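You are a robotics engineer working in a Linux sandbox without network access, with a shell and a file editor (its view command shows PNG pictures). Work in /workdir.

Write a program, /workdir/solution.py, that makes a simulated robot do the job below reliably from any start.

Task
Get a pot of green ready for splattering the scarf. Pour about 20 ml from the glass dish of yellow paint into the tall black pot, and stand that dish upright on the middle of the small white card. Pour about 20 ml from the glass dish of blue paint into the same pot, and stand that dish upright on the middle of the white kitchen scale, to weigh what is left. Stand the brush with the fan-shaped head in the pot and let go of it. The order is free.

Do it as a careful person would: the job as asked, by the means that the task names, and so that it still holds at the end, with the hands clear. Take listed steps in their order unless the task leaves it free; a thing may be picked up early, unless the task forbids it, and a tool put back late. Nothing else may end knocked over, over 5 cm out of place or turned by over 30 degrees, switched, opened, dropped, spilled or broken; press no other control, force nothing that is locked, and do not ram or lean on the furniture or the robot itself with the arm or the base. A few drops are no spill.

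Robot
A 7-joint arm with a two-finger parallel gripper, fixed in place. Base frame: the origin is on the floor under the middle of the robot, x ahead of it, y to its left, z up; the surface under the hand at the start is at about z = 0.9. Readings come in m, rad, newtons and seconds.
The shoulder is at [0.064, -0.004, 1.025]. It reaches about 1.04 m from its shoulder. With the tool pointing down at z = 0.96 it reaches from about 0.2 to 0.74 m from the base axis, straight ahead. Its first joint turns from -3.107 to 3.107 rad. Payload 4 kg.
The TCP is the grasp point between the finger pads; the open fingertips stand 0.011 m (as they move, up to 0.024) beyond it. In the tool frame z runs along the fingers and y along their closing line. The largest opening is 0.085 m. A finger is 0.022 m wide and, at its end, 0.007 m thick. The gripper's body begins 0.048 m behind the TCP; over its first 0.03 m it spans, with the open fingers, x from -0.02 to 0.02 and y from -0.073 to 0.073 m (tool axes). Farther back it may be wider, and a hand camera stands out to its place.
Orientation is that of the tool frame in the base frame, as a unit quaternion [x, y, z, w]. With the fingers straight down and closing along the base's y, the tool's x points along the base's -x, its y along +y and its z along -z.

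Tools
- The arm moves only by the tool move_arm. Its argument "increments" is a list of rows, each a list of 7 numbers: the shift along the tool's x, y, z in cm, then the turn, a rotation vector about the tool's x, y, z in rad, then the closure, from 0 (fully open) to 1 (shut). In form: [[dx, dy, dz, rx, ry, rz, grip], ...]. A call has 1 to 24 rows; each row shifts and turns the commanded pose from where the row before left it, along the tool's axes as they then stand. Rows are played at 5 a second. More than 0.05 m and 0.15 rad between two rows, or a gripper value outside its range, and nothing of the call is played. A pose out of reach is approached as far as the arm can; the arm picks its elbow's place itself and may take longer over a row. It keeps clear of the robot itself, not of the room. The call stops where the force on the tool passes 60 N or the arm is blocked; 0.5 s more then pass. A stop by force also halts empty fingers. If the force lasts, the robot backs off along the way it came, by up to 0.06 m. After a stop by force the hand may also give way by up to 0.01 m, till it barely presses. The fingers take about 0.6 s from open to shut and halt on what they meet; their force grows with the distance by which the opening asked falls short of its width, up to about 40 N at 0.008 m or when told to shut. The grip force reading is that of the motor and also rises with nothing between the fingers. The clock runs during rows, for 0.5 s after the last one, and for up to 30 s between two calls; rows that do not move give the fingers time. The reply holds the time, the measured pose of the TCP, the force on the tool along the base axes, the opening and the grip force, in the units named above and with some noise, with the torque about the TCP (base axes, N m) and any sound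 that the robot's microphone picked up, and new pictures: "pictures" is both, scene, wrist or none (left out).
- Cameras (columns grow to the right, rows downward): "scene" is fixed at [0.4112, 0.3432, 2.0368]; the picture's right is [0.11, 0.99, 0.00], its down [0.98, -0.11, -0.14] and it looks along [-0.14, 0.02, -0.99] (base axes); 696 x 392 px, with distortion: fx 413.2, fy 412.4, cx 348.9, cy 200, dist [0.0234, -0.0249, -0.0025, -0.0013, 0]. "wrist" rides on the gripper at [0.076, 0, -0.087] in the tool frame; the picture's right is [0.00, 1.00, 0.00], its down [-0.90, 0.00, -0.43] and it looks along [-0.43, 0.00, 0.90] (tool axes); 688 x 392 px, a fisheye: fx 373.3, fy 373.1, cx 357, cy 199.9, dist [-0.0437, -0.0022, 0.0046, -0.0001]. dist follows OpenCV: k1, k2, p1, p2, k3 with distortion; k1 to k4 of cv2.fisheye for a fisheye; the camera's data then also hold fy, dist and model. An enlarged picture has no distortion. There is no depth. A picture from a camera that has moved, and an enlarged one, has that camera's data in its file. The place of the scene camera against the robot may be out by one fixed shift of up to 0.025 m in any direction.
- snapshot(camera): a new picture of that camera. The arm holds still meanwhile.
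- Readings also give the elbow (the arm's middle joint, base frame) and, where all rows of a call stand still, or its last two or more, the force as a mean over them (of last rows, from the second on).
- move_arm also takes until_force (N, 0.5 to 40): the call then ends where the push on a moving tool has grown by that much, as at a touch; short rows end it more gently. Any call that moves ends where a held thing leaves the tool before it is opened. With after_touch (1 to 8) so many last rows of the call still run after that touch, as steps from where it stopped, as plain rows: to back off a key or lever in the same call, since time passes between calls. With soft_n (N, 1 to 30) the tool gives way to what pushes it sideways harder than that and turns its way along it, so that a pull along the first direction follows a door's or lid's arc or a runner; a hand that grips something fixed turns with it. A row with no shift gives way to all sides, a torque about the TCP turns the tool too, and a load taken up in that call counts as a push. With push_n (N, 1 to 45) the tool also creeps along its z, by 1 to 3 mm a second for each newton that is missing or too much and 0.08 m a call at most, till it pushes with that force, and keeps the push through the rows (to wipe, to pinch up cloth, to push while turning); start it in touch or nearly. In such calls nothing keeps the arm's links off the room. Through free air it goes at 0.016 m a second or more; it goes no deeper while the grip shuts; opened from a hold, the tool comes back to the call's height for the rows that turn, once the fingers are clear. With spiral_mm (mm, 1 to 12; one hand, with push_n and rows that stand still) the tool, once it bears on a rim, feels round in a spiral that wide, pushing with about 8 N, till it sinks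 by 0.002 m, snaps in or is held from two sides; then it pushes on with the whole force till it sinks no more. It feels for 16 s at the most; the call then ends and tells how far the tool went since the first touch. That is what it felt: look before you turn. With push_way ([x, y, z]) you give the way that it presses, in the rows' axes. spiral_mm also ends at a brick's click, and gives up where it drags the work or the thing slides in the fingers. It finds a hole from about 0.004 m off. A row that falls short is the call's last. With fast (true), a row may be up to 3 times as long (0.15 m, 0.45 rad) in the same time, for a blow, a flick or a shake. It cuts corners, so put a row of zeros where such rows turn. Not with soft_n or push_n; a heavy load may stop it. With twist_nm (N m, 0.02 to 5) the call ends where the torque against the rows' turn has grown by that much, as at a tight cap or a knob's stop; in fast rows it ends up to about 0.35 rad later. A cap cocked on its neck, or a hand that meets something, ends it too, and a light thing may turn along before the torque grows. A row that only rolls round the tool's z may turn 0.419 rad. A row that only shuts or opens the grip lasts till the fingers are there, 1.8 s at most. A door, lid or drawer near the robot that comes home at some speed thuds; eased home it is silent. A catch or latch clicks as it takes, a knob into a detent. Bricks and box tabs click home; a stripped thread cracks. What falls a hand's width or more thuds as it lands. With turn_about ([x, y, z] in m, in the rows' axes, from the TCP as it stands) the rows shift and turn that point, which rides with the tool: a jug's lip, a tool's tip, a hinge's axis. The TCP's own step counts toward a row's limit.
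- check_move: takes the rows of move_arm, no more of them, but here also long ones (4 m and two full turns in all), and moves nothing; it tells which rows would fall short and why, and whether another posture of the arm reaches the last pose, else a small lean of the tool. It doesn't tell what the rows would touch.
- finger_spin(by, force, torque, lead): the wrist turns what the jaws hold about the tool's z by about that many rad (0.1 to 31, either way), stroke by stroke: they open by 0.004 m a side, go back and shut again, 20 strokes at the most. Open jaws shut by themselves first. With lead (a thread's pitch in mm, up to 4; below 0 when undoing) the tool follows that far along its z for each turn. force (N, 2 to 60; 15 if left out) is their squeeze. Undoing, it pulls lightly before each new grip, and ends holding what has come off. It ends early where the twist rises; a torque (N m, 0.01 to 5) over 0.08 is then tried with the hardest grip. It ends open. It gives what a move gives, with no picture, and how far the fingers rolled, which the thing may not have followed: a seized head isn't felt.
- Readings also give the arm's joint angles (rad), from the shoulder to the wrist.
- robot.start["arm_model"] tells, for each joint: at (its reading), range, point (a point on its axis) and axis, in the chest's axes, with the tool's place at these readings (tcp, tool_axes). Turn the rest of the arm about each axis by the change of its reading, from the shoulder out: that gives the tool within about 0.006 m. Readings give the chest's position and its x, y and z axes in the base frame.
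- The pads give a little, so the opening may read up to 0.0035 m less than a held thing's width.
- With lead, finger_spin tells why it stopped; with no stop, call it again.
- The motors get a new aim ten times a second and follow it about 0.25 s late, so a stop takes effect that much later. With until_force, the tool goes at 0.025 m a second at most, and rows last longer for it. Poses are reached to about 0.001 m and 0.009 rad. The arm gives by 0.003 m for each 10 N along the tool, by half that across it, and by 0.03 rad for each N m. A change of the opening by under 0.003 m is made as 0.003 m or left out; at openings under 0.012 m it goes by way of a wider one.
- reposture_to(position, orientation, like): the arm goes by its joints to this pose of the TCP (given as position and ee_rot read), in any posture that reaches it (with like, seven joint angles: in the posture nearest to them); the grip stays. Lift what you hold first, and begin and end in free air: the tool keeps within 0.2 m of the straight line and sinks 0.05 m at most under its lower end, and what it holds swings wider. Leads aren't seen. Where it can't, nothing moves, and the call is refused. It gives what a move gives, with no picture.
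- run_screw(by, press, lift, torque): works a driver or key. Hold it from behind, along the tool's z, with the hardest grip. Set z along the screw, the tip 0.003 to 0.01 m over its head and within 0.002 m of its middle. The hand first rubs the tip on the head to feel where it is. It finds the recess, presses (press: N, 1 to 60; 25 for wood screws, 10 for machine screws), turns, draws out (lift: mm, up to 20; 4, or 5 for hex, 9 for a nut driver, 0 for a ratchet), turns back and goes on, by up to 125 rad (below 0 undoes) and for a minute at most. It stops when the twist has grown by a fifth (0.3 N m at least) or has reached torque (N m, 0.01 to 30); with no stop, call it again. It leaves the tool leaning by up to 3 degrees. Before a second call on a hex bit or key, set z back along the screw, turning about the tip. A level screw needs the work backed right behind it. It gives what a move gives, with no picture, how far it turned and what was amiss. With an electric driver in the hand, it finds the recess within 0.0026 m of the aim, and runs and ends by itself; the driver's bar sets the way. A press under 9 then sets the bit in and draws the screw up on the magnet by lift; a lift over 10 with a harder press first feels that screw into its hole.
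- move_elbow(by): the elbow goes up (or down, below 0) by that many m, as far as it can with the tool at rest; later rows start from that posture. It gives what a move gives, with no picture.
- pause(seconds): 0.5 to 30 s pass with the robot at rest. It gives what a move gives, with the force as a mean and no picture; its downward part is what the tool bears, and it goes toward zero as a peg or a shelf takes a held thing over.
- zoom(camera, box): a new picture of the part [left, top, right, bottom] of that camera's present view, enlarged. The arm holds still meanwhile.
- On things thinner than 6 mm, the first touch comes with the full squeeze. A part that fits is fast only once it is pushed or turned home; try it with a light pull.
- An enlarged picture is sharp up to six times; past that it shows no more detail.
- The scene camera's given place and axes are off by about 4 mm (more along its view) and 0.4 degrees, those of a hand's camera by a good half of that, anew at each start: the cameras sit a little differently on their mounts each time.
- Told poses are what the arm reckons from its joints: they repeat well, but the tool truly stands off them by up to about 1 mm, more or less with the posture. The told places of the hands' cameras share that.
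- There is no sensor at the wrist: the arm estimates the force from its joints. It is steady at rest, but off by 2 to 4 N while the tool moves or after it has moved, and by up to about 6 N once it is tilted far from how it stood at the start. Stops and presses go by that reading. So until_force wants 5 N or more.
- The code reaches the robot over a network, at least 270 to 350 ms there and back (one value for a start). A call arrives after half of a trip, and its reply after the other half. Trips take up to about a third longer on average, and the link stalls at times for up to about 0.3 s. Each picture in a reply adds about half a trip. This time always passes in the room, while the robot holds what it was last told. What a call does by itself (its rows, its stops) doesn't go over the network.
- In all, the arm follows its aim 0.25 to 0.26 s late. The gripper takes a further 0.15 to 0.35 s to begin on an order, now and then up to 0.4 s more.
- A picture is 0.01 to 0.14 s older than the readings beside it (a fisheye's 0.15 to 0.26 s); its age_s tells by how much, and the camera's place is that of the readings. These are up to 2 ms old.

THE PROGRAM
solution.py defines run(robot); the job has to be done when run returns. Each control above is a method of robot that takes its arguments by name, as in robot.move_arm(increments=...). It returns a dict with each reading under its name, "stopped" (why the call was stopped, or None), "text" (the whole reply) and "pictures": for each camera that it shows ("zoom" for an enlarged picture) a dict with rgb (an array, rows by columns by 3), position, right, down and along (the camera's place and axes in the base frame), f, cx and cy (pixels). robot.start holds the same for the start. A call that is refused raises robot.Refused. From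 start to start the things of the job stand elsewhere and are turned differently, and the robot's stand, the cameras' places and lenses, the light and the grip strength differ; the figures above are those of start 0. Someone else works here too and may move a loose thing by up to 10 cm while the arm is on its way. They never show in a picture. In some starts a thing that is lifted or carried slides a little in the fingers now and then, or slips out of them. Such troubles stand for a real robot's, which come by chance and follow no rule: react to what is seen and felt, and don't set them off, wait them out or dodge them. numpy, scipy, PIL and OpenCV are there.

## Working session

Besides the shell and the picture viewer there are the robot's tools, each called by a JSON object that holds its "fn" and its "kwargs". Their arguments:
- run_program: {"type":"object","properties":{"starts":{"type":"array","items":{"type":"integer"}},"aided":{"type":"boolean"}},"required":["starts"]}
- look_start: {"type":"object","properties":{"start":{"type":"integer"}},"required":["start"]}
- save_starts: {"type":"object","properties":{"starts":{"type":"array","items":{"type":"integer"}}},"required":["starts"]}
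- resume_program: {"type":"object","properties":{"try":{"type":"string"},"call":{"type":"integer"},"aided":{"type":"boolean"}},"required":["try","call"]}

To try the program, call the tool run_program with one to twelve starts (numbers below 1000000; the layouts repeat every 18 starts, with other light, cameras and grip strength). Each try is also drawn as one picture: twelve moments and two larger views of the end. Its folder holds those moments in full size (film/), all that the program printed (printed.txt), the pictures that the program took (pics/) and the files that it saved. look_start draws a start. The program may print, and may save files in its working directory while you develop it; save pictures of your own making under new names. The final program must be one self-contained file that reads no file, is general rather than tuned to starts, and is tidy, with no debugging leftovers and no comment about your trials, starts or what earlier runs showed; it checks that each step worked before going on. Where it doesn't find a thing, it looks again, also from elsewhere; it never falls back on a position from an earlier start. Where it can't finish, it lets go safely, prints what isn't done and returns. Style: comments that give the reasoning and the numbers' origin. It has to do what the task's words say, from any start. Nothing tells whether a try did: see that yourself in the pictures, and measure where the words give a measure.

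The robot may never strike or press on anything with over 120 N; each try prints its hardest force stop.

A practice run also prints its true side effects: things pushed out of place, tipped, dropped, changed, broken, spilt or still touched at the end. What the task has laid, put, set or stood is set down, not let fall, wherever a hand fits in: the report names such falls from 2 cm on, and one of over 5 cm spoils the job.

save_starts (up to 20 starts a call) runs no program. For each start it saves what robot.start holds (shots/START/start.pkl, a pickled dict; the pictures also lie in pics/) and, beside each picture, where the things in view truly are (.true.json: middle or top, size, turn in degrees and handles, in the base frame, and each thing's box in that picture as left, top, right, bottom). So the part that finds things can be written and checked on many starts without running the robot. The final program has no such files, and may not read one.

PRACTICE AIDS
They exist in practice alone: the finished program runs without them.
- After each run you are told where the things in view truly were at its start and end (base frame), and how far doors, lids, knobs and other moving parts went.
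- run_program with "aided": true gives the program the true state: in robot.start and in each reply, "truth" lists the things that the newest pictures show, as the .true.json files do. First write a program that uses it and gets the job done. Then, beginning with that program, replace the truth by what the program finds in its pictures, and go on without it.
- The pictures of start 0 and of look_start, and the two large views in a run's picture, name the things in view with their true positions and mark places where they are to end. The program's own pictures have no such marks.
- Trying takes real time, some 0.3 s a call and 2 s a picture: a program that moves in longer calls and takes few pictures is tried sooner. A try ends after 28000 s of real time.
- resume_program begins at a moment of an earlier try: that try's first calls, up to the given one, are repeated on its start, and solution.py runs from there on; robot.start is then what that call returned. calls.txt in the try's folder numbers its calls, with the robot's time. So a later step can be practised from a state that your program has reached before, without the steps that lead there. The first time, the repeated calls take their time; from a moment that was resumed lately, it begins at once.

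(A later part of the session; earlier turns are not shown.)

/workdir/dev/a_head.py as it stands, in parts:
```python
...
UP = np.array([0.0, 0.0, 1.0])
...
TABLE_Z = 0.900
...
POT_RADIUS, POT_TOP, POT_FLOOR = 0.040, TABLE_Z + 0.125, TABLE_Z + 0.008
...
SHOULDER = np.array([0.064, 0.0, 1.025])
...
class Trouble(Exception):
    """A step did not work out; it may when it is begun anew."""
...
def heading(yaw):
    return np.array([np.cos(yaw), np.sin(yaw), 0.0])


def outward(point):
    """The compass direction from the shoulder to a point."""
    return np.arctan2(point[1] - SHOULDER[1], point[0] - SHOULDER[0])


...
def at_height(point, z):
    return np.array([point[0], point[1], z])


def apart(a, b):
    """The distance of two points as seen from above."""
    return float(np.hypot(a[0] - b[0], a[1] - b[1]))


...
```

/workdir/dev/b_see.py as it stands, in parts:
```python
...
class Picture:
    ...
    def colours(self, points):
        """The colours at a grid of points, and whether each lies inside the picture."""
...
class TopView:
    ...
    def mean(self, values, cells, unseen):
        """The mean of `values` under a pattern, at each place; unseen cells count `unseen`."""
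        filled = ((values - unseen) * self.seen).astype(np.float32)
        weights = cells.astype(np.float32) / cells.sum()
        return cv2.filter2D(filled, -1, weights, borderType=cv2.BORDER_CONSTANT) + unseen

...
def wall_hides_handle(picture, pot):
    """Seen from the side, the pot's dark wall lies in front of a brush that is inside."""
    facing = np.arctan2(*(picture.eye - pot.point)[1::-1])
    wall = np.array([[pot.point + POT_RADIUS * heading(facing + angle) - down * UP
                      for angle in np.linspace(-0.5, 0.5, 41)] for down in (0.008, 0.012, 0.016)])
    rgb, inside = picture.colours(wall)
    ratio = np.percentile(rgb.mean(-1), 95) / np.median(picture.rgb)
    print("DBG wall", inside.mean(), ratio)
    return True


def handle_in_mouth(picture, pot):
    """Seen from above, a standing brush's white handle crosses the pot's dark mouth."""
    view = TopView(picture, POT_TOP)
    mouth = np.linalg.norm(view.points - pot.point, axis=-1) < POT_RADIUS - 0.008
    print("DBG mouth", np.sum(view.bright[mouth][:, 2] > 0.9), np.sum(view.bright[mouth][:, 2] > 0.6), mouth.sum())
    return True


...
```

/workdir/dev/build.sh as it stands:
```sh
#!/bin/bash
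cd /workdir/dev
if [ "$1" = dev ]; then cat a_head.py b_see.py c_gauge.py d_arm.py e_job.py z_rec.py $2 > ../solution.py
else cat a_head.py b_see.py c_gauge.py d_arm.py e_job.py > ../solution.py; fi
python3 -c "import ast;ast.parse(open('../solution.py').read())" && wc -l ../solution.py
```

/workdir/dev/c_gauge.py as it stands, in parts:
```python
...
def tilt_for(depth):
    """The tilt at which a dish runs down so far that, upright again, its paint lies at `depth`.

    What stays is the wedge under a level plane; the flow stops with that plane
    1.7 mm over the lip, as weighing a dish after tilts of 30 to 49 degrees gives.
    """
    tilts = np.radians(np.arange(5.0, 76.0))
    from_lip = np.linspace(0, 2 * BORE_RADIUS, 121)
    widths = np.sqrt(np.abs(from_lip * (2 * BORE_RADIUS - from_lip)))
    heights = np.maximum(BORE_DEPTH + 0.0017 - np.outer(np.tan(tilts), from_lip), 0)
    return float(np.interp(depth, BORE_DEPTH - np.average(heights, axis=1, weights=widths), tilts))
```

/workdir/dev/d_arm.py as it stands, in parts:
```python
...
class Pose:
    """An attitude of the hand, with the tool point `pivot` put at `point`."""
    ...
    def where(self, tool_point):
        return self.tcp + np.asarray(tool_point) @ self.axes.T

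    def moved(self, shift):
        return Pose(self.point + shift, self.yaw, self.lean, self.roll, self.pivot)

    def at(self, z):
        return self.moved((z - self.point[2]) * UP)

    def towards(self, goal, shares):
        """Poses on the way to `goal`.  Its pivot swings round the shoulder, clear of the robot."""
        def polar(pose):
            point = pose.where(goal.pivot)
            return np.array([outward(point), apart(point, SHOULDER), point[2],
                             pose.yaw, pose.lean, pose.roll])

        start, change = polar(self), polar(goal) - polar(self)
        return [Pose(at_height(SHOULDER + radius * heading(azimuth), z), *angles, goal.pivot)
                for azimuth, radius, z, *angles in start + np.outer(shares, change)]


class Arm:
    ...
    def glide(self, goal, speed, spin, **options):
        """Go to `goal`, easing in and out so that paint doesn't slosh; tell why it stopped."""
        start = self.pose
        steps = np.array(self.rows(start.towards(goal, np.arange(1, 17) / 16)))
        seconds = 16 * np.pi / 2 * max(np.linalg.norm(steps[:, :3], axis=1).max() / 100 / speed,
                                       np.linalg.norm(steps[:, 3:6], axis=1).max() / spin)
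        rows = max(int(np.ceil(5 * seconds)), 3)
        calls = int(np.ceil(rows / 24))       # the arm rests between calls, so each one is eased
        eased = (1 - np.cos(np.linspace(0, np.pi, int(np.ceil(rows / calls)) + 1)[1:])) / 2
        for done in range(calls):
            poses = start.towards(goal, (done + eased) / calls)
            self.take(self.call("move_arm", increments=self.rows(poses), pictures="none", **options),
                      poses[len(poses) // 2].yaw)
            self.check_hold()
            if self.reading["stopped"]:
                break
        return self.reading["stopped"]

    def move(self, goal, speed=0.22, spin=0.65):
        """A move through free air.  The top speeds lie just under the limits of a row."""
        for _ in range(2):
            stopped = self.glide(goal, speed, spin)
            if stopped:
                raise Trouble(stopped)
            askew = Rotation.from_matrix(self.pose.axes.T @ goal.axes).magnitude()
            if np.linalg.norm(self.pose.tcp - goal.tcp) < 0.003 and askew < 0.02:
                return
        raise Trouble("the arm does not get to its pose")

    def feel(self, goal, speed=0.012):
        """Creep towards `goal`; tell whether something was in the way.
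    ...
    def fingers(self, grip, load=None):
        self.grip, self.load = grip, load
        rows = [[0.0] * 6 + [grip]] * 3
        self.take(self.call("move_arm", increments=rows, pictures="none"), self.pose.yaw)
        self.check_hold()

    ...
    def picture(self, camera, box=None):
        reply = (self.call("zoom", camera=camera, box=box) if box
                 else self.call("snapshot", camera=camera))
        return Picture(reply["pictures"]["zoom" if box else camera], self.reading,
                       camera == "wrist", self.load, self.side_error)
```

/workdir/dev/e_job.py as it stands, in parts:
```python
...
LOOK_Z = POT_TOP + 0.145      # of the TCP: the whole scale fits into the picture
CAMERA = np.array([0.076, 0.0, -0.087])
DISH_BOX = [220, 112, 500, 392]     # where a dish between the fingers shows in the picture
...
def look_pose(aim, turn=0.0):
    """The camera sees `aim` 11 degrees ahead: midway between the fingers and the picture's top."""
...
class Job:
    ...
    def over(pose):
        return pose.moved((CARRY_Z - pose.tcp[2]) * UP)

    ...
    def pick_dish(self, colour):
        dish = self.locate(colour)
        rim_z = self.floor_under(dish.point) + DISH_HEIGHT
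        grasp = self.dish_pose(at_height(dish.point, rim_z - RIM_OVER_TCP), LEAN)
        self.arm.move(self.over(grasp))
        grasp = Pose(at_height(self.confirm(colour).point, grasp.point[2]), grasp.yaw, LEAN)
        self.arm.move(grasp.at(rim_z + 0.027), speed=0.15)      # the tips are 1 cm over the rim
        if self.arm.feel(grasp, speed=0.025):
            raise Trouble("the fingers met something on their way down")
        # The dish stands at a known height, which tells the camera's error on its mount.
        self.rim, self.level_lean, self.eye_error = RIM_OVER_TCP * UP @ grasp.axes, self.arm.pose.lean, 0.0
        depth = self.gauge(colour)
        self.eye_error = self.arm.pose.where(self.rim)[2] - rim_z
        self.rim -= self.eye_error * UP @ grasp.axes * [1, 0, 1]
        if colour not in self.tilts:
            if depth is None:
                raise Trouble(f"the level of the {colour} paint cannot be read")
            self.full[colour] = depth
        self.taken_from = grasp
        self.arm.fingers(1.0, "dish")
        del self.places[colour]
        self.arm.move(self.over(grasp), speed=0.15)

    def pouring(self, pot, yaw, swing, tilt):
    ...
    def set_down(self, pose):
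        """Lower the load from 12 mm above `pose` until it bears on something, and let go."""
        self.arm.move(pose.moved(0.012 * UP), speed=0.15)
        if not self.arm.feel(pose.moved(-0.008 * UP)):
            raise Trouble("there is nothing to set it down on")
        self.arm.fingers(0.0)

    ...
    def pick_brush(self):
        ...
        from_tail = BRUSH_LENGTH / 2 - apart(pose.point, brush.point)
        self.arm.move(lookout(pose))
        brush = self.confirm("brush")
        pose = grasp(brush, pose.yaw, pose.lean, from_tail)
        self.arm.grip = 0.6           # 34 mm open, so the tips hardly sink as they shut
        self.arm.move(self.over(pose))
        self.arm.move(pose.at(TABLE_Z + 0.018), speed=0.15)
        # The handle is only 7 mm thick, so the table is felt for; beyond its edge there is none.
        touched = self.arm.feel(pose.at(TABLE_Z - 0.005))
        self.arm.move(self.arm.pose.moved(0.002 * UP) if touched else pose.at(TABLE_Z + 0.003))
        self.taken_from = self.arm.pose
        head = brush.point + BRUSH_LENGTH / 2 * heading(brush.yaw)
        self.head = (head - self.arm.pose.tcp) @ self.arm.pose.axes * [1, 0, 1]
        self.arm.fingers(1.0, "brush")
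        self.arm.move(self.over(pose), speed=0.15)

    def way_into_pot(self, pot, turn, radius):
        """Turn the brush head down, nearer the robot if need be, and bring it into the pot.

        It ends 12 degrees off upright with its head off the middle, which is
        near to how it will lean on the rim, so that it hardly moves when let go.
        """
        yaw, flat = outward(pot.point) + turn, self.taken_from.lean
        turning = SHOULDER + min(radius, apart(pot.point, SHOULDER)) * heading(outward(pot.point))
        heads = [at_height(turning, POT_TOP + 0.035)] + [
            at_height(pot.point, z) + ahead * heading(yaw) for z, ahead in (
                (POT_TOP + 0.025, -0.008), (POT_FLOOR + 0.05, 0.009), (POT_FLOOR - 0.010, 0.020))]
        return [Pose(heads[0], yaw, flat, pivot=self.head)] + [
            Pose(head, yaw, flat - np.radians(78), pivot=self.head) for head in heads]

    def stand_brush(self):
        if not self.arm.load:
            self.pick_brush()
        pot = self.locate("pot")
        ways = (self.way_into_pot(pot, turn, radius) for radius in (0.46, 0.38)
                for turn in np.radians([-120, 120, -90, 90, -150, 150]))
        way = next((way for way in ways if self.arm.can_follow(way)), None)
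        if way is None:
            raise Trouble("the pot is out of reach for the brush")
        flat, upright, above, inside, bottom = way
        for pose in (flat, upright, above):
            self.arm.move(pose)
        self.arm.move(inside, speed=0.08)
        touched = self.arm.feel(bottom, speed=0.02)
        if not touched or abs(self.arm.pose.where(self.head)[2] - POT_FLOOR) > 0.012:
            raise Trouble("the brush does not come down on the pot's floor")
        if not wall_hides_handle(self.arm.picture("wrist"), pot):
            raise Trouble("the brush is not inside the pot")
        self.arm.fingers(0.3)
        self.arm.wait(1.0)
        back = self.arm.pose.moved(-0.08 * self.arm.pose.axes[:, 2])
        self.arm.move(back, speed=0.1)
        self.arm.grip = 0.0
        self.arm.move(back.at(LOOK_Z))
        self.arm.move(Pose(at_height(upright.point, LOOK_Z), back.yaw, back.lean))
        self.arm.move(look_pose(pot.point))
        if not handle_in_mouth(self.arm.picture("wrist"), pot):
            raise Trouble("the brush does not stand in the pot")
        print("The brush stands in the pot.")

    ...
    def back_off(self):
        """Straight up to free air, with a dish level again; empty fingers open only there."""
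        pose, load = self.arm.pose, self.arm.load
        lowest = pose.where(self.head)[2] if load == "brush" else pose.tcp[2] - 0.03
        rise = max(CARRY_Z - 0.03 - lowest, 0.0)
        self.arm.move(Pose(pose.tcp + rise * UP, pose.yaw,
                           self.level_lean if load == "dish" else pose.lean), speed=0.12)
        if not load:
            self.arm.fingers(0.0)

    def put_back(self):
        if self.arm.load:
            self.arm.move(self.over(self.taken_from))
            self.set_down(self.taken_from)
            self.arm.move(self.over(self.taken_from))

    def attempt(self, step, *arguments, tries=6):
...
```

View /workdir/m.png

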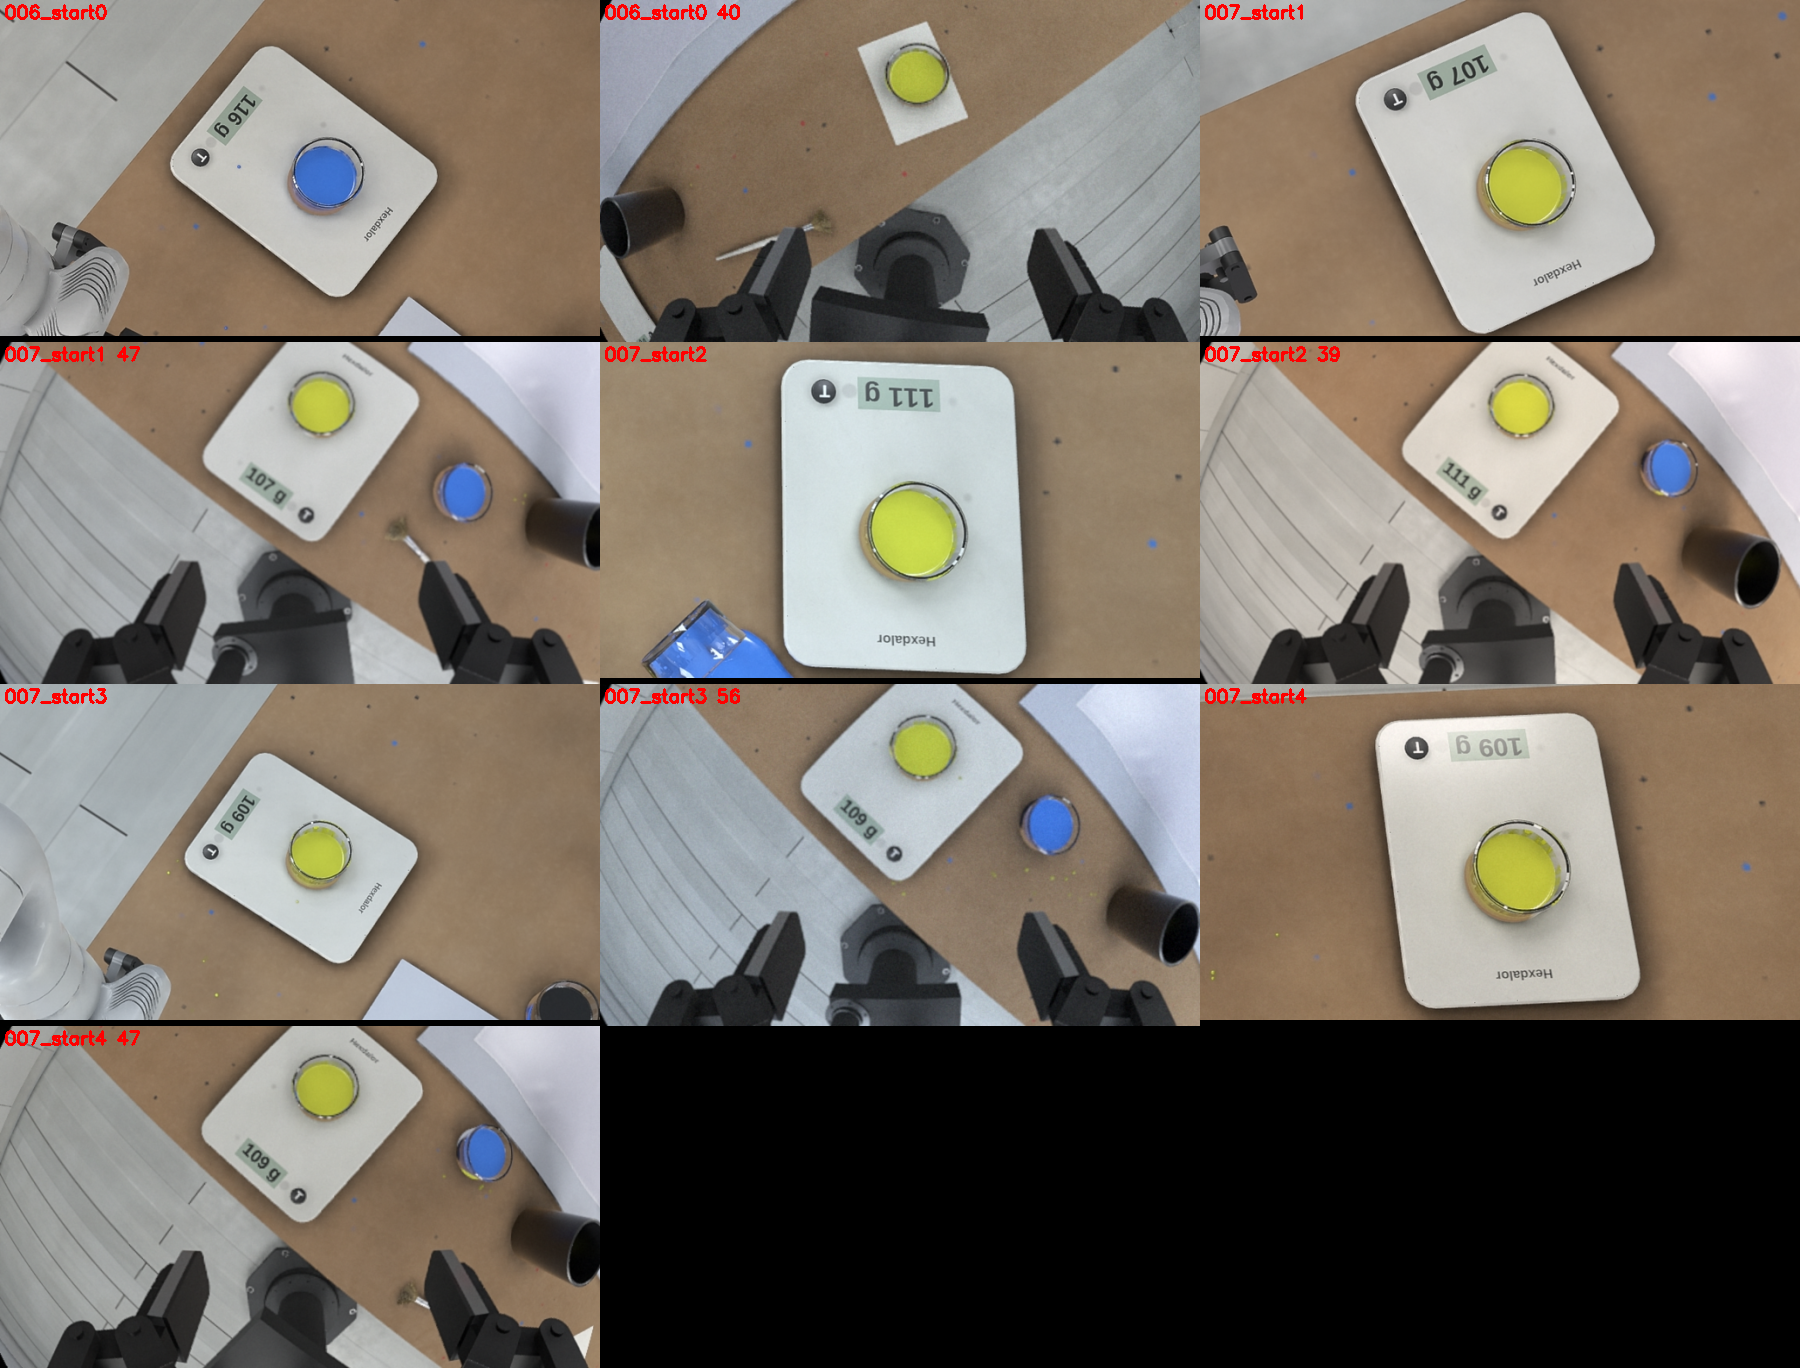

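```bash
cd /workdir/dev; python3 - <<'E'
import re
def sub(f,a,b):
    s=open(f).read(); assert s.count(a)==1,(f,a,s.count(a)); open(f,'w').write(s.replace(a,b))
# checks
sub('b_see.py','''    rgb, inside = picture.colours(wall)
    ratio = np.percentile(rgb.mean(-1), 95) / np.median(picture.rgb)
    print("DBG wall", inside.mean(), ratio)
    return True
''','''    # The wall is far darker than the table, the white handle brighter.
    return np.percentile(picture.colours(wall)[0].mean(-1), 95) < np.median(picture.rgb)
''')
sub('b_see.py','''    print("DBG mouth", np.sum(view.bright[mouth][:, 2] > 0.9), np.sum(view.bright[mouth][:, 2] > 0.6), mouth.sum())
    return True
''','''    return np.sum(view.bright[mouth][:, 2] > 0.9) >= 8      # 1 cm of handle
''')
sub('c_gauge.py','''    1.7 mm over the lip, as weighing a dish after tilts of 30 to 49 degrees gives.''','''    2.1 mm over the lip, as weighing a dish after tilts of 30 to 49 degrees gives.''')
sub('c_gauge.py','BORE_DEPTH + 0.0017','BORE_DEPTH + 0.0021')
sub('d_arm.py','''            if self.reading["stopped"]:
                break
        return self.reading["stopped"]
''','''            if self.reading["stopped"]:
                break
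            if not self.pose.near(poses[-1], 0.02):
                raise Trouble("the arm falls short of its pose")
        return self.reading["stopped"]
''')
sub('d_arm.py','''            askew = Rotation.from_matrix(self.pose.axes.T @ goal.axes).magnitude()
            if np.linalg.norm(self.pose.tcp - goal.tcp) < 0.003 and askew < 0.02:
                return
''','''            if self.pose.near(goal, 0.003):
                return
''')
sub('d_arm.py','''    def towards(self, goal, shares):''','''    def near(self, other, distance):
        """A turn counts by what it makes at 15 cm, the length of a held brush."""
        askew = Rotation.from_matrix(self.axes.T @ other.axes).magnitude()
        return max(np.linalg.norm(self.tcp - other.tcp), 0.15 * askew) < distance

    def towards(self, goal, shares):''')
sub('e_job.py','''        del self.places[colour]
        self.arm.move(self.over(grasp), speed=0.15)
''','''        del self.places[colour]
        self.arm.move(self.over(grasp), speed=LIFT_SPEED)
''')
sub('e_job.py','''        self.arm.fingers(1.0, "brush")
        self.arm.move(self.over(pose), speed=0.15)
''','''        self.arm.fingers(1.0, "brush")
        self.arm.move(self.over(pose), speed=LIFT_SPEED)
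''')
sub('e_job.py','''CAMERA = np.array''','''LIFT_SPEED = 0.06            # m/s: glass full of paint is taken up gently
CAMERA = np.array''')
sub('e_job.py','pose.moved(-0.008 * UP)','pose.moved(-0.015 * UP)')
sub('e_job.py','pose.at(TABLE_Z - 0.005)','pose.at(TABLE_Z - 0.008)')
sub('e_job.py','''(POT_FLOOR - 0.010, 0.020))]''','''(POT_FLOOR - 0.015, 0.021))]''')
sub('e_job.py','''        if not touched or abs(self.arm.pose.where(self.head)[2] - POT_FLOOR) > 0.012:''','''        if not touched or self.arm.pose.where(self.head)[2] > POT_FLOOR + 0.03:''')
sub('e_job.py','''        self.arm.move(back.at(LOOK_Z))
        self.arm.move(Pose(at_height(upright.point, LOOK_Z), back.yaw, back.lean))
        self.arm.move(look_pose(pot.point))
''','''        self.arm.move(back.at(LOOK_Z))
        self.back_off()
        self.arm.move(look_pose(pot.point))
''')
sub('e_job.py','''        self.arm.move(Pose(pose.tcp + rise * UP, pose.yaw,
                           self.level_lean if load == "dish" else pose.lean), speed=0.12)
        if not load:
            self.arm.fingers(0.0)
''','''        self.arm.move(Pose(pose.tcp + rise * UP, pose.yaw,
                           self.level_lean if load == "dish" else pose.lean), speed=0.12)
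        if not load and self.arm.grip:
            self.arm.fingers(0.0)
        # A hand that lies on its back can be brought upright only near the robot.
        if self.arm.pose.lean < -np.radians(30):
            pose = self.arm.pose
            inward = SHOULDER + min(apart(pose.tcp, SHOULDER), 0.42) * heading(outward(pose.tcp))
            for lean in (pose.lean, 0.0):
                self.arm.move(Pose(at_height(inward, max(pose.tcp[2], LOOK_Z)), pose.yaw, lean))
''')
E
./build.sh dev; python3 an.py 007_start4 calls 84 125
```

```text
1058 ../solution.py
 84 snapshot  >use_dish>middle_of>locate>picture
 85 snapshot  >use_dish>picture
 86 move_arm  t184.1 [0.2821 0.0357 1.1707] y   9 l 19.7 op0.0850 g 0.0 Fz-0.4 pick_brush>locate>move
 87 snapshot  pick_brush>locate>picture
 88 check_mov pick_brush>roomiest>can_follow
 89 move_arm  t190.7 [0.4059 0.0429 1.1004] y 100 l 12.1 op0.0850 g 0.0 Fz 0.4 pick_brush>move
 90 snapshot  pick_brush>confirm>picture
 91 move_arm  t193.5 [ 0.4157 -0.0203  1.0905] y 100 l 11.7 op0.0339 g 0.1 Fz-1.5 pick_brush>move
 92 move_arm  t195.9 [ 0.4166 -0.0195  0.94  ] y 100 l 12.2 op0.0339 g 0.1 Fz 1.4 pick_brush>move
 93 move_arm  t199.6 [ 0.4159 -0.0194  0.9248] y 100 l 11.8 op0.0339 g 0.1 Fz 0.0 pick_brush>feel STOP stopped in row 14: the force on the tool
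 94 move_arm  t201.2 [ 0.4161 -0.0193  0.9248] y 100 l 11.7 op0.0339 g 0.0 Fz 0.7 pick_brush>feel STOP stopped in row 4: the force on the tool 
 95 move_arm  t202.6 [ 0.4156 -0.0193  0.9269] y 100 l 11.7 op0.0339 g 0.2 Fz-0.8 pick_brush>move
 96 move_arm  t204.6 [ 0.4156 -0.0194  0.9269] y 100 l 12.0 op0.0055 g30.0 Fz 0.3 pick_brush>fingers F[0.404, 0.047, 0.904]/1
 97 move_arm  t207.3 [ 0.4157 -0.0207  1.0902] y 100 l 12.0 op0.0055 g30.7 Fz-1.4 pick_brush>move F[0.405, 0.046, 1.067]/1
 98 move_arm  t212.3 [0.4807 0.032  1.1702] y   4 l 19.7 op0.0051 g30.3 Fz-0.5 locate>move F[0.555, 0.038, 1.156]/6
 99 snapshot  locate>picture
100 check_mov <genexpr>>can_follow
101 move_arm  t216.5 [0.4918 0.1686 1.1264] y -56 l 15.6 op0.0051 g30.9 Fz 0.6 move F[0.533, 0.108, 1.107]/2
102 move_arm  t219.9 [0.5938 0.1718 1.0833] y-117 l 11.9 op0.0051 g30.7 Fz 0.2 move F[0.561, 0.107, 1.059]/2
103 move_arm  t224.1 [0.5274 0.0384 1.219 ] y-116 l-66.4 op0.0051 g30.4 Fz-0.5 move F[0.532, 0.047, 1.143]/80
104 move_arm  t225.5 [0.5783 0.05   1.2093] y-116 l-66.2 op0.0051 g29.9 Fz-1.6 move F[0.583, 0.058, 1.134]/80
105 move_arm  t228.3 [0.5702 0.0335 1.1176] y-116 l-66.3 op0.0051 g29.8 Fz-1.6 move F[0.574, 0.041, 1.038]/80
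106 move_arm  t232.5 [0.567  0.0281 1.0805] y-116 l-66.4 op0.0051 g30.4 Fz 0.5 feel STOP stopped in row 17: the force on the tool F[0.571, 0.036, 1.001]/80
107 move_arm  t234.3 [0.5673 0.0276 1.0805] y-116 l-66.3 op0.0051 g29.8 Fz-1.1 feel STOP stopped in row 5: the force on the tool  F[0.571, 0.035, 1.001]/80
108 move_arm  t237.1 [0.5678 0.0276 1.2194] y-116 l-66.3 op0.0051 g30.0 Fz-1.4 move F[0.571, 0.035, 1.14]/80
109 move_arm  t240.9 [0.5331 0.0267 1.2011] y -70 l-33.3 op0.0051 g29.7 Fz-1.0 locate>move F[0.546, -0.007, 1.13]/47
110 move_arm  t242.8 [0.5329 0.0262 1.2022] y -70 l-32.8 op0.0051 g30.2 Fz-0.5 move F[0.546, -0.008, 1.132]/46
111 snapshot  locate>hints>picture
112 move_arm  t244.8 [0.5314 0.0251 1.2012] y -70 l-31.8 op0.0051 g29.9 Fz 0.5 locate>move F[0.546, -0.01, 1.131]/45
113 move_arm  t246.5 [0.5306 0.0263 1.2002] y -69 l-32.0 op0.0051 g30.4 Fz-0.8 move F[0.545, -0.009, 1.13]/45
114 snapshot  locate>hints>picture
115 move_arm  t248.4 [0.5293 0.0247 1.1996] y -68 l-30.9 op0.0051 g29.8 Fz-1.1 locate>move F[0.546, -0.011, 1.13]/44
116 move_arm  t250.2 [0.5293 0.0244 1.1997] y -68 l-30.9 op0.0051 g29.9 Fz-0.6 move
117 move_arm  t251.6 [0.5291 0.0231 1.2013] y -69 l-30.9 op0.0051 g30.4 Fz-2.5 move F[0.545, -0.013, 1.132]/44
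118 move_arm  t253.2 [0.5287 0.0222 1.2021] y -69 l-31.0 op0.0051 g30.2 Fz-1.3 move F[0.544, -0.014, 1.133]/44
119 snapshot  locate>hints>picture F[0.544, -0.014, 1.132]/44
120 move_arm  t255.2 [0.5278 0.0201 1.2031] y -67 l-29.5 op0.0051 g30.4 Fz-1.3 locate>move F[0.546, -0.016, 1.135]/43
121 move_arm  t257.1 [0.5273 0.0185 1.2046] y -68 l-29.6 op0.0051 g30.4 Fz-2.1 move F[0.545, -0.018, 1.136]/43
122 move_arm  t258.6 [0.5277 0.0177 1.2057] y -68 l-29.6 op0.0051 g29.6 Fz-1.6 move F[0.545, -0.019, 1.137]/43
123 move_arm  t260.2 [0.5284 0.0162 1.2076] y -69 l-29.6 op0.0051 g29.9 Fz-1.6 move F[0.545, -0.021, 1.139]/43
124 move_arm  t261.7 [0.5283 0.0162 1.2076] y -69 l-29.6 op0.0051 g30.1 Fz-1.5 move
125 move_arm  t263.5 [0.5234 0.0127 1.206 ] y -65 l-28.3 op0.0051 g29.7 Fz-2.2 move F[0.546, -0.024, 1.139]/42
```

```bash
cd /workdir/dev; python3 - <<'E'
def sub(f,a,b):
    s=open(f).read(); assert s.count(a)==1,(f,a,s.count(a)); open(f,'w').write(s.replace(a,b))
sub('e_job.py','''        touched = self.arm.feel(bottom, speed=0.02)
        if not touched or self.arm.pose.where(self.head)[2] > POT_FLOOR + 0.03:''','''        self.arm.feel(bottom, speed=0.02)
        if self.arm.pose.where(self.head)[2] > POT_FLOOR + 0.03:     # allows for a slide in the grip''')
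E
./build.sh dev
```

```text
1058 ../solution.py
```

{"fn": "run_program", "kwargs": {"starts": [2,4,5,6,7,8], "aided": true}}

```text
start 2: the program ran to its end; ended at 258 s after 115 calls; force stops 0; side effects: none; picture: runs/008_start2/film.png
truly, at the start (base frame, m): yellow paint dish middle [0.472, 0.321, 0.918], turned -87.0 degrees; brush pot middle [0.365, 0.386, 0.962], turned 132.0 degrees; blank gift card middle [0.487, 0.067, 0.9], turned -63.0 degrees; blue paint dish middle [0.3, 0.503, 0.918], turned 158.0 degrees; kitchen scale pan top [0.126, 0.578, 0.918], turned -45.0 degrees; fan brush middle [0.299, 0.274, 0.904], turned -65.0 degrees
truly, at the end (base frame, m): yellow paint dish middle [0.488, 0.068, 0.919], turned -160.0 degrees; brush pot middle [0.365, 0.386, 0.962], turned 132.0 degrees; blank gift card middle [0.487, 0.067, 0.9], turned -63.0 degrees; blue paint dish middle [0.124, 0.579, 0.936], turned -136.0 degrees; kitchen scale pan top [0.126, 0.578, 0.918], turned -45.0 degrees; fan brush middle [0.359, 0.402, 0.994], turned -72.0 degrees; kitchen scale tare button middle [0.091, 0.466, 0.919], slid to -0.0 (shut 0.0, open 0.002); kitchen scale middle [0.113, 0.566, 0.909], turned -45.0 degrees
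truly, parts that move: kitchen scale tare button slides from 0 (shut) to 2 (open) mm: -0 at the start, -0 to -0 on the way, -0 at the end
  gauge t=23 pick_dish yellow rim [-1.3  0.  -2.1] lean 20.1 depth 13.5
  gauge t=31 pour yellow rim [ 0.6 -0.  -3.9] lean 21.1 depth 13.1
  gauge t=39 pour yellow rim [ 1.1 -0.  -4. ] lean 20.9 depth 13.9
  gauge t=62 pour yellow rim [ 2.8 -0.  -2.8] lean 19.6 depth 20.3
  gauge t=70 stand_dish yellow rim [ 1.8  0.  -3. ] lean 23.1 depth 20.4
  gauge t=84 stand_dish yellow rim [ 2.4 -0.  -3.8] lean 23.2 depth 20.7
Poured 20.5 ml of yellow; the dish stands 2 mm from the middle of the card.
  gauge t=106 pick_dish blue rim [-0.1  0.  -1.9] lean 20.0 depth 12.1
  gauge t=114 pour blue rim [ 1.1 -0.  -4.6] lean 21.2 depth 11.9
  gauge t=122 pour blue rim [ 2.1 -0.  -4.4] lean 19.7 depth 12.9
  gauge t=144 pour blue rim [ 1.2 -0.  -4.1] lean 18.8 depth 19.3
  gauge t=148 stand_dish blue rim [ 1.1 -0.  -4.2] lean 20.4 depth 19.0
  gauge t=162 stand_dish blue rim [ 1.4 -0.  -4.5] lean 20.3 depth 19.1
Poured 19.9 ml of blue; the dish stands 2 mm from the middle of the scale.
The brush stands in the pot.

start 4: the program ran to its end; ended at 298 s after 142 calls; force stops 0; side effects: none; picture: runs/008_start4/film.png
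truly, at the start (base frame, m): yellow paint dish middle [0.576, -0.085, 0.918], turned 83.0 degrees; brush pot middle [0.57, 0.035, 0.962], turned -22.0 degrees; blank gift card middle [0.503, -0.264, 0.9], turned 139.0 degrees; blue paint dish middle [0.583, 0.182, 0.918], turned 175.0 degrees; kitchen scale pan top [0.498, 0.37, 0.918], turned -90.0 degrees; fan brush middle [0.405, 0.047, 0.904], turned 100.0 degrees
truly, at the end (base frame, m): yellow paint dish middle [0.503, -0.267, 0.919], turned 11.0 degrees; brush pot middle [0.57, 0.035, 0.962], turned -22.0 degrees; blank gift card middle [0.503, -0.264, 0.9], turned 139.0 degrees; blue paint dish middle [0.5, 0.37, 0.936], turned -164.0 degrees; kitchen scale pan top [0.498, 0.37, 0.918], turned -90.0 degrees; fan brush middle [0.579, 0.049, 0.994], turned -116.0 degrees; kitchen scale tare button middle [0.394, 0.315, 0.919], slid to -0.0 (shut 0.0, open 0.002); kitchen scale middle [0.48, 0.37, 0.909], turned -90.0 degrees
truly, parts that move: kitchen scale tare button slides from 0 (shut) to 2 (open) mm: -0 at the start, -0 to -0 on the way, -0 at the end
  gauge t=23 pick_dish yellow rim [ 2.5  0.  -7.9] lean 19.9 depth 13.5
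Trouble: the dish is not in the fingers.
  gauge t=50 pick_dish yellow rim [ 1.3  0.  -8.7] lean 20.2 depth 12.4
Trouble: the dish is not in the fingers.
  gauge t=76 pick_dish yellow rim [ 1.2  0.  -8.8] lean 20.0 depth 12.5
  gauge t=84 pour yellow rim [-0.2  0.  -4.9] lean 20.3 depth 12.4
  gauge t=92 pour yellow rim [-1. -0. -5.] lean 19.6 depth 13.0
  gauge t=113 pour yellow rim [-0.7 -0.  -5.1] lean 19.8 depth 19.0
  gauge t=121 stand_dish yellow rim [-0.5  0.  -4.1] lean 20.1 depth 19.0
  gauge t=136 stand_dish yellow rim [-0.5  0.  -5.4] lean 20.3 depth 18.8
Poured 17.9 ml of yellow; the dish stands 2 mm from the middle of the card.
  gauge t=155 pick_dish blue rim [ 3.2 -0.  -7.2] lean 19.9 depth 12.1
  gauge t=163 pour blue rim [ 1.4  0.  -3.8] lean 19.2 depth 12.3
  gauge t=171 pour blue rim [ 2.1  0.  -4.3] lean 19.8 depth 12.0
  gauge t=192 pour blue rim [ 2.3  0.  -3.7] lean 20.6 depth 18.9
  gauge t=196 stand_dish blue rim [ 1.6  0.  -3.6] lean 20.9 depth 18.8
  gauge t=210 stand_dish blue rim [ 1.7  0.  -4. ] lean 20.5 depth 19.2
Poured 20.2 ml of blue; the dish stands 3 mm from the middle of the scale.
The brush stands in the pot.

start 5: the program ran to its end; ended at 300 s after 129 calls; force stops 0; side effects: none; picture: runs/008_start5/film.png
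truly, at the start (base frame, m): yellow paint dish middle [0.536, 0.219, 0.918], turned 144.0 degrees; brush pot middle [0.394, 0.34, 0.962], turned 89.0 degrees; blank gift card middle [0.56, -0.013, 0.9], turned 178.0 degrees; blue paint dish middle [0.258, 0.425, 0.918], turned 82.0 degrees; kitchen scale pan top [0.126, 0.508, 0.918], turned -45.0 degrees; fan brush middle [0.39, 0.15, 0.904], turned -28.0 degrees
truly, at the end (base frame, m): yellow paint dish middle [0.561, -0.011, 0.919], turned 118.0 degrees; brush pot middle [0.394, 0.34, 0.962], turned 89.0 degrees; blank gift card middle [0.56, -0.013, 0.9], turned 178.0 degrees; blue paint dish middle [0.125, 0.509, 0.936], turned 62.0 degrees; kitchen scale pan top [0.126, 0.508, 0.918], turned -45.0 degrees; fan brush middle [0.389, 0.358, 0.995], turned -74.0 degrees; kitchen scale tare button middle [0.091, 0.395, 0.919], slid to -0.0 (shut 0.0, open 0.002); kitchen scale middle [0.113, 0.495, 0.909], turned -45.0 degrees
truly, parts that move: kitchen scale tare button slides from 0 (shut) to 2 (open) mm: -0 at the start, -0 to -0 on the way, -0 at the end
  gauge t=23 pick_dish yellow rim [ 0.1  0.  -4.5] lean 19.9 depth 13.5
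  gauge t=31 pour yellow rim [-0.  -0.  -4.4] lean 20.7 depth 13.4
  gauge t=41 pour yellow rim [ 0.6 -0.  -4.4] lean 20.5 depth 14.0
  gauge t=64 pour yellow rim [ 0.3  0.  -4.4] lean 20.8 depth 19.3
  gauge t=88 pour yellow rim [ 0.4  0.  -4.6] lean 20.7 depth 20.4
  gauge t=96 stand_dish yellow rim [-0.5 -0.  -4.4] lean 20.9 depth 20.1
  gauge t=110 stand_dish yellow rim [-0.3 -0.  -4.9] lean 21.1 depth 20.3
Poured 19.4 ml of yellow; the dish stands 2 mm from the middle of the card.
  gauge t=131 pick_dish blue rim [ 1.4  0.  -3.7] lean 19.7 depth 12.2
  gauge t=139 pour blue rim [ 1.1 -0.  -4. ] lean 19.6 depth 12.4
  gauge t=149 pour blue rim [ 1.3 -0.  -4.3] lean 19.7 depth 12.2
  gauge t=170 pour blue rim [ 1.4 -0.  -4.4] lean 20.2 depth 17.2
  gauge t=193 pour blue rim [ 1.3 -0.  -4.2] lean 20.7 depth 20.0
  gauge t=198 stand_dish blue rim [ 2.4 -0.  -3.5] lean 21.4 depth 19.7
  gauge t=211 stand_dish blue rim [ 2.4 -0.  -4.2] lean 21.2 depth 19.8
Poured 21.6 ml of blue; the dish stands 1 mm from the middle of the scale.
The brush stands in the pot.

start 6: the program ran to its end; ended at 258 s after 113 calls; force stops 0; side effects: none; picture: runs/008_start6/film.png
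truly, at the start (base frame, m): yellow paint dish middle [0.451, -0.135, 0.918], turned -173.0 degrees; brush pot middle [0.449, 0.061, 0.962], turned 100.0 degrees; blank gift card middle [0.483, -0.428, 0.9], turned 72.0 degrees; blue paint dish middle [0.485, 0.212, 0.918], turned -44.0 degrees; kitchen scale pan top [0.448, 0.37, 0.918], turned -90.0 degrees; fan brush middle [0.336, -0.076, 0.904], turned 94.0 degrees; kitchen scale tare button middle [0.344, 0.315, 0.919], slid to -0.0 (shut 0.0, open 0.002); kitchen scale middle [0.43, 0.37, 0.909], turned -90.0 degrees
truly, at the end (base frame, m): yellow paint dish middle [0.483, -0.429, 0.919], turned 161.0 degrees; brush pot middle [0.449, 0.061, 0.962], turned 100.0 degrees; blank gift card middle [0.483, -0.428, 0.9], turned 72.0 degrees; blue paint dish middle [0.448, 0.37, 0.936], turned -47.0 degrees; kitchen scale pan top [0.448, 0.37, 0.918], turned -90.0 degrees; fan brush middle [0.454, 0.078, 0.994], turned -111.0 degrees; kitchen scale tare button middle [0.344, 0.315, 0.919], slid to -0.0 (shut 0.0, open 0.002); kitchen scale middle [0.43, 0.37, 0.909], turned -90.0 degrees
truly, parts that move: kitchen scale tare button slides from 0 (shut) to 2 (open) mm: -0 at the start, -0 to -0 on the way, -0 at the end
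  gauge t=23 pick_dish yellow rim [-1.5 -0.  -2. ] lean 20.2 depth 13.6
  gauge t=31 pour yellow rim [-0.4  0.  -4.9] lean 21.1 depth 13.2
  gauge t=40 pour yellow rim [ 1.1 -0.  -4.9] lean 21.0 depth 14.0
  gauge t=63 pour yellow rim [ 1.  -0.  -4.8] lean 21.2 depth 20.1
  gauge t=72 stand_dish yellow rim [-0.3  0.  -5.6] lean 20.6 depth 19.7
  gauge t=87 stand_dish yellow rim [ 0.1  0.  -5.7] lean 20.3 depth 19.9
Poured 17.9 ml of yellow; the dish stands 1 mm from the middle of the card.
  gauge t=109 pick_dish blue rim [ 0.1  0.  -1.7] lean 19.8 depth 12.2
  gauge t=117 pour blue rim [ 1.  -0.  -4.7] lean 19.5 depth 12.1
  gauge t=126 pour blue rim [ 1.6 -0.  -4.8] lean 19.8 depth 12.1
  gauge t=148 pour blue rim [ 1.7 -0.  -4.7] lean 20.7 depth 19.1
  gauge t=152 stand_dish blue rim [ 1.3 -0.  -5. ] lean 20.5 depth 19.0
  gauge t=166 stand_dish blue rim [ 1.1 -0.  -5.4] lean 20.1 depth 19.2
Poured 19.9 ml of blue; the dish stands 1 mm from the middle of the scale.
The brush stands in the pot.

start 7: the program ran to its end; ended at 324 s after 144 calls; force stops 0; side effects: none; picture: runs/008_start7/film.png
truly, at the start (base frame, m): yellow paint dish middle [0.536, 0.249, 0.918], turned 124.0 degrees; brush pot middle [0.375, 0.339, 0.962], turned -165.0 degrees; blank gift card middle [0.635, -0.062, 0.9], turned 68.0 degrees; blue paint dish middle [0.302, 0.452, 0.918], turned -123.0 degrees; kitchen scale pan top [0.161, 0.543, 0.918], turned -45.0 degrees; fan brush middle [0.277, 0.254, 0.904], turned -39.0 degrees; kitchen scale tare button middle [0.127, 0.431, 0.919], slid to -0.0 (shut 0.0, open 0.002); kitchen scale middle [0.148, 0.53, 0.909], turned -45.0 degrees
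truly, at the end (base frame, m): yellow paint dish middle [0.636, -0.062, 0.919], turned 99.0 degrees; brush pot middle [0.375, 0.339, 0.962], turned -165.0 degrees; blank gift card middle [0.635, -0.062, 0.9], turned 68.0 degrees; blue paint dish middle [0.161, 0.544, 0.936], turned -55.0 degrees; kitchen scale pan top [0.161, 0.543, 0.918], turned -45.0 degrees; fan brush middle [0.372, 0.361, 0.997], turned -73.0 degrees; kitchen scale tare button middle [0.127, 0.431, 0.919], slid to -0.0 (shut 0.0, open 0.002); kitchen scale middle [0.148, 0.53, 0.909], turned -45.0 degrees
truly, parts that move: kitchen scale tare button slides from 0 (shut) to 2 (open) mm: -0 at the start, -0 to -0 on the way, -0 at the end
  gauge t=21 pick_dish yellow rim [ 1.8 -0.  -5.1] lean 19.7 depth 13.5
  gauge t=29 pour yellow rim [ 1.2  0.  -4.1] lean 20.8 depth 13.6
  gauge t=38 pour yellow rim [-1.2  0.  -4.8] lean 18.6 depth 14.6
  gauge t=60 pour yellow rim [-0.7  0.  -4.8] lean 19.1 depth 19.3
  gauge t=83 pour yellow rim [-0.4  0.  -4.3] lean 19.2 depth 20.5
  gauge t=92 stand_dish yellow rim [-0.8  0.  -9.2] lean 15.9 depth 21.7
  gauge t=105 stand_dish yellow rim [-0.8  0.  -9.6] lean 15.9 depth 20.5
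Poured 19.9 ml of yellow; the dish stands 1 mm from the middle of the card.
  gauge t=126 pick_dish blue rim [ 1.5  0.  -4.7] lean 20.0 depth 12.0
  gauge t=134 pour blue rim [ 1.9  0.  -5.2] lean 21.2 depth 11.7
  gauge t=143 pour blue rim [ -1.6   0.  -11. ] lean 17.7 depth 14.2
  gauge t=164 pour blue rim [ -2.4   0.  -11.2] lean 16.3 depth 16.8
  gauge t=186 pour blue rim [ -2.3   0.  -11. ] lean 16.8 depth 20.4
  gauge t=190 stand_dish blue rim [ -1.7   0.  -11.4] lean 17.2 depth 22.0
  gauge t=204 stand_dish blue rim [ -2.3   0.  -11.6] lean 16.6 depth 20.6
Poured 24.5 ml of blue; the dish stands 1 mm from the middle of the scale.
Trouble: the brush is not in the fingers.
The brush stands in the pot.

start 8: the program ran to its end; ended at 322 s after 137 calls; force stops 0; side effects: none; picture: runs/008_start8/film.png
truly, at the start (base frame, m): yellow paint dish middle [0.489, 0.338, 0.918], turned 137.0 degrees; brush pot middle [0.339, 0.432, 0.962], turned 122.0 degrees; blank gift card middle [0.645, -0.04, 0.9], turned -95.0 degrees; blue paint dish middle [0.25, 0.488, 0.918], turned -132.0 degrees; kitchen scale pan top [0.126, 0.578, 0.918], turned -45.0 degrees; fan brush middle [0.443, 0.158, 0.904], turned 118.0 degrees; kitchen scale tare button middle [0.091, 0.466, 0.919], slid to -0.0 (shut 0.0, open 0.002); kitchen scale middle [0.113, 0.566, 0.909], turned -45.0 degrees
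truly, at the end (base frame, m): yellow paint dish middle [0.646, -0.036, 0.919], turned 96.0 degrees; brush pot middle [0.339, 0.432, 0.962], turned 122.0 degrees; blank gift card middle [0.645, -0.04, 0.9], turned -95.0 degrees; blue paint dish middle [0.124, 0.58, 0.936], turned -57.0 degrees; kitchen scale pan top [0.126, 0.578, 0.918], turned -45.0 degrees; fan brush middle [0.33, 0.448, 0.995], turned -61.0 degrees; kitchen scale tare button middle [0.091, 0.466, 0.919], slid to -0.0 (shut 0.0, open 0.002); kitchen scale middle [0.113, 0.566, 0.909], turned -45.0 degrees
truly, parts that move: kitchen scale tare button slides from 0 (shut) to 2 (open) mm: -0 at the start, -0 to -0 on the way, -0 at the end
  gauge t=22 pick_dish yellow rim [ 0.2  0.  -5.5] lean 20.0 depth 13.4
  gauge t=30 pour yellow rim [-0.1 -0.  -4.2] lean 20.7 depth 13.1
  gauge t=40 pour yellow rim [ 0.6 -0.  -4.1] lean 20.9 depth 13.8
  gauge t=62 pour yellow rim [ 0.9 -0.  -4.2] lean 20.9 depth 19.0
  gauge t=86 pour yellow rim [ 1.1 -0.  -4. ] lean 20.9 depth 20.8
  gauge t=95 stand_dish yellow rim [-0.6 -0.  -4.7] lean 20.9 depth 20.5
  gauge t=109 stand_dish yellow rim [-0.4 -0.  -4.8] lean 20.9 depth 20.8
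Poured 21.1 ml of yellow; the dish stands 4 mm from the middle of the card.
  gauge t=134 pick_dish blue rim [ 1.3  0.  -5.2] lean 19.9 depth 12.0
  gauge t=141 pour blue rim [ 0.9 -0.  -3.9] lean 21.2 depth 11.8
  gauge t=151 pour blue rim [ 1.4 -0.  -3.7] lean 19.7 depth 13.0
  gauge t=173 pour blue rim [ 1.9 -0.  -3.4] lean 20.8 depth 19.1
  gauge t=177 stand_dish blue rim [ 1.2 -0.  -3.2] lean 20.2 depth 19.2
  gauge t=193 stand_dish blue rim [ 1.1 -0.  -3.7] lean 20.1 depth 19.4
Poured 21.1 ml of blue; the dish stands 3 mm from the middle of the scale.
Trouble: the brush is not in the fingers.
The brush stands in the pot.
```

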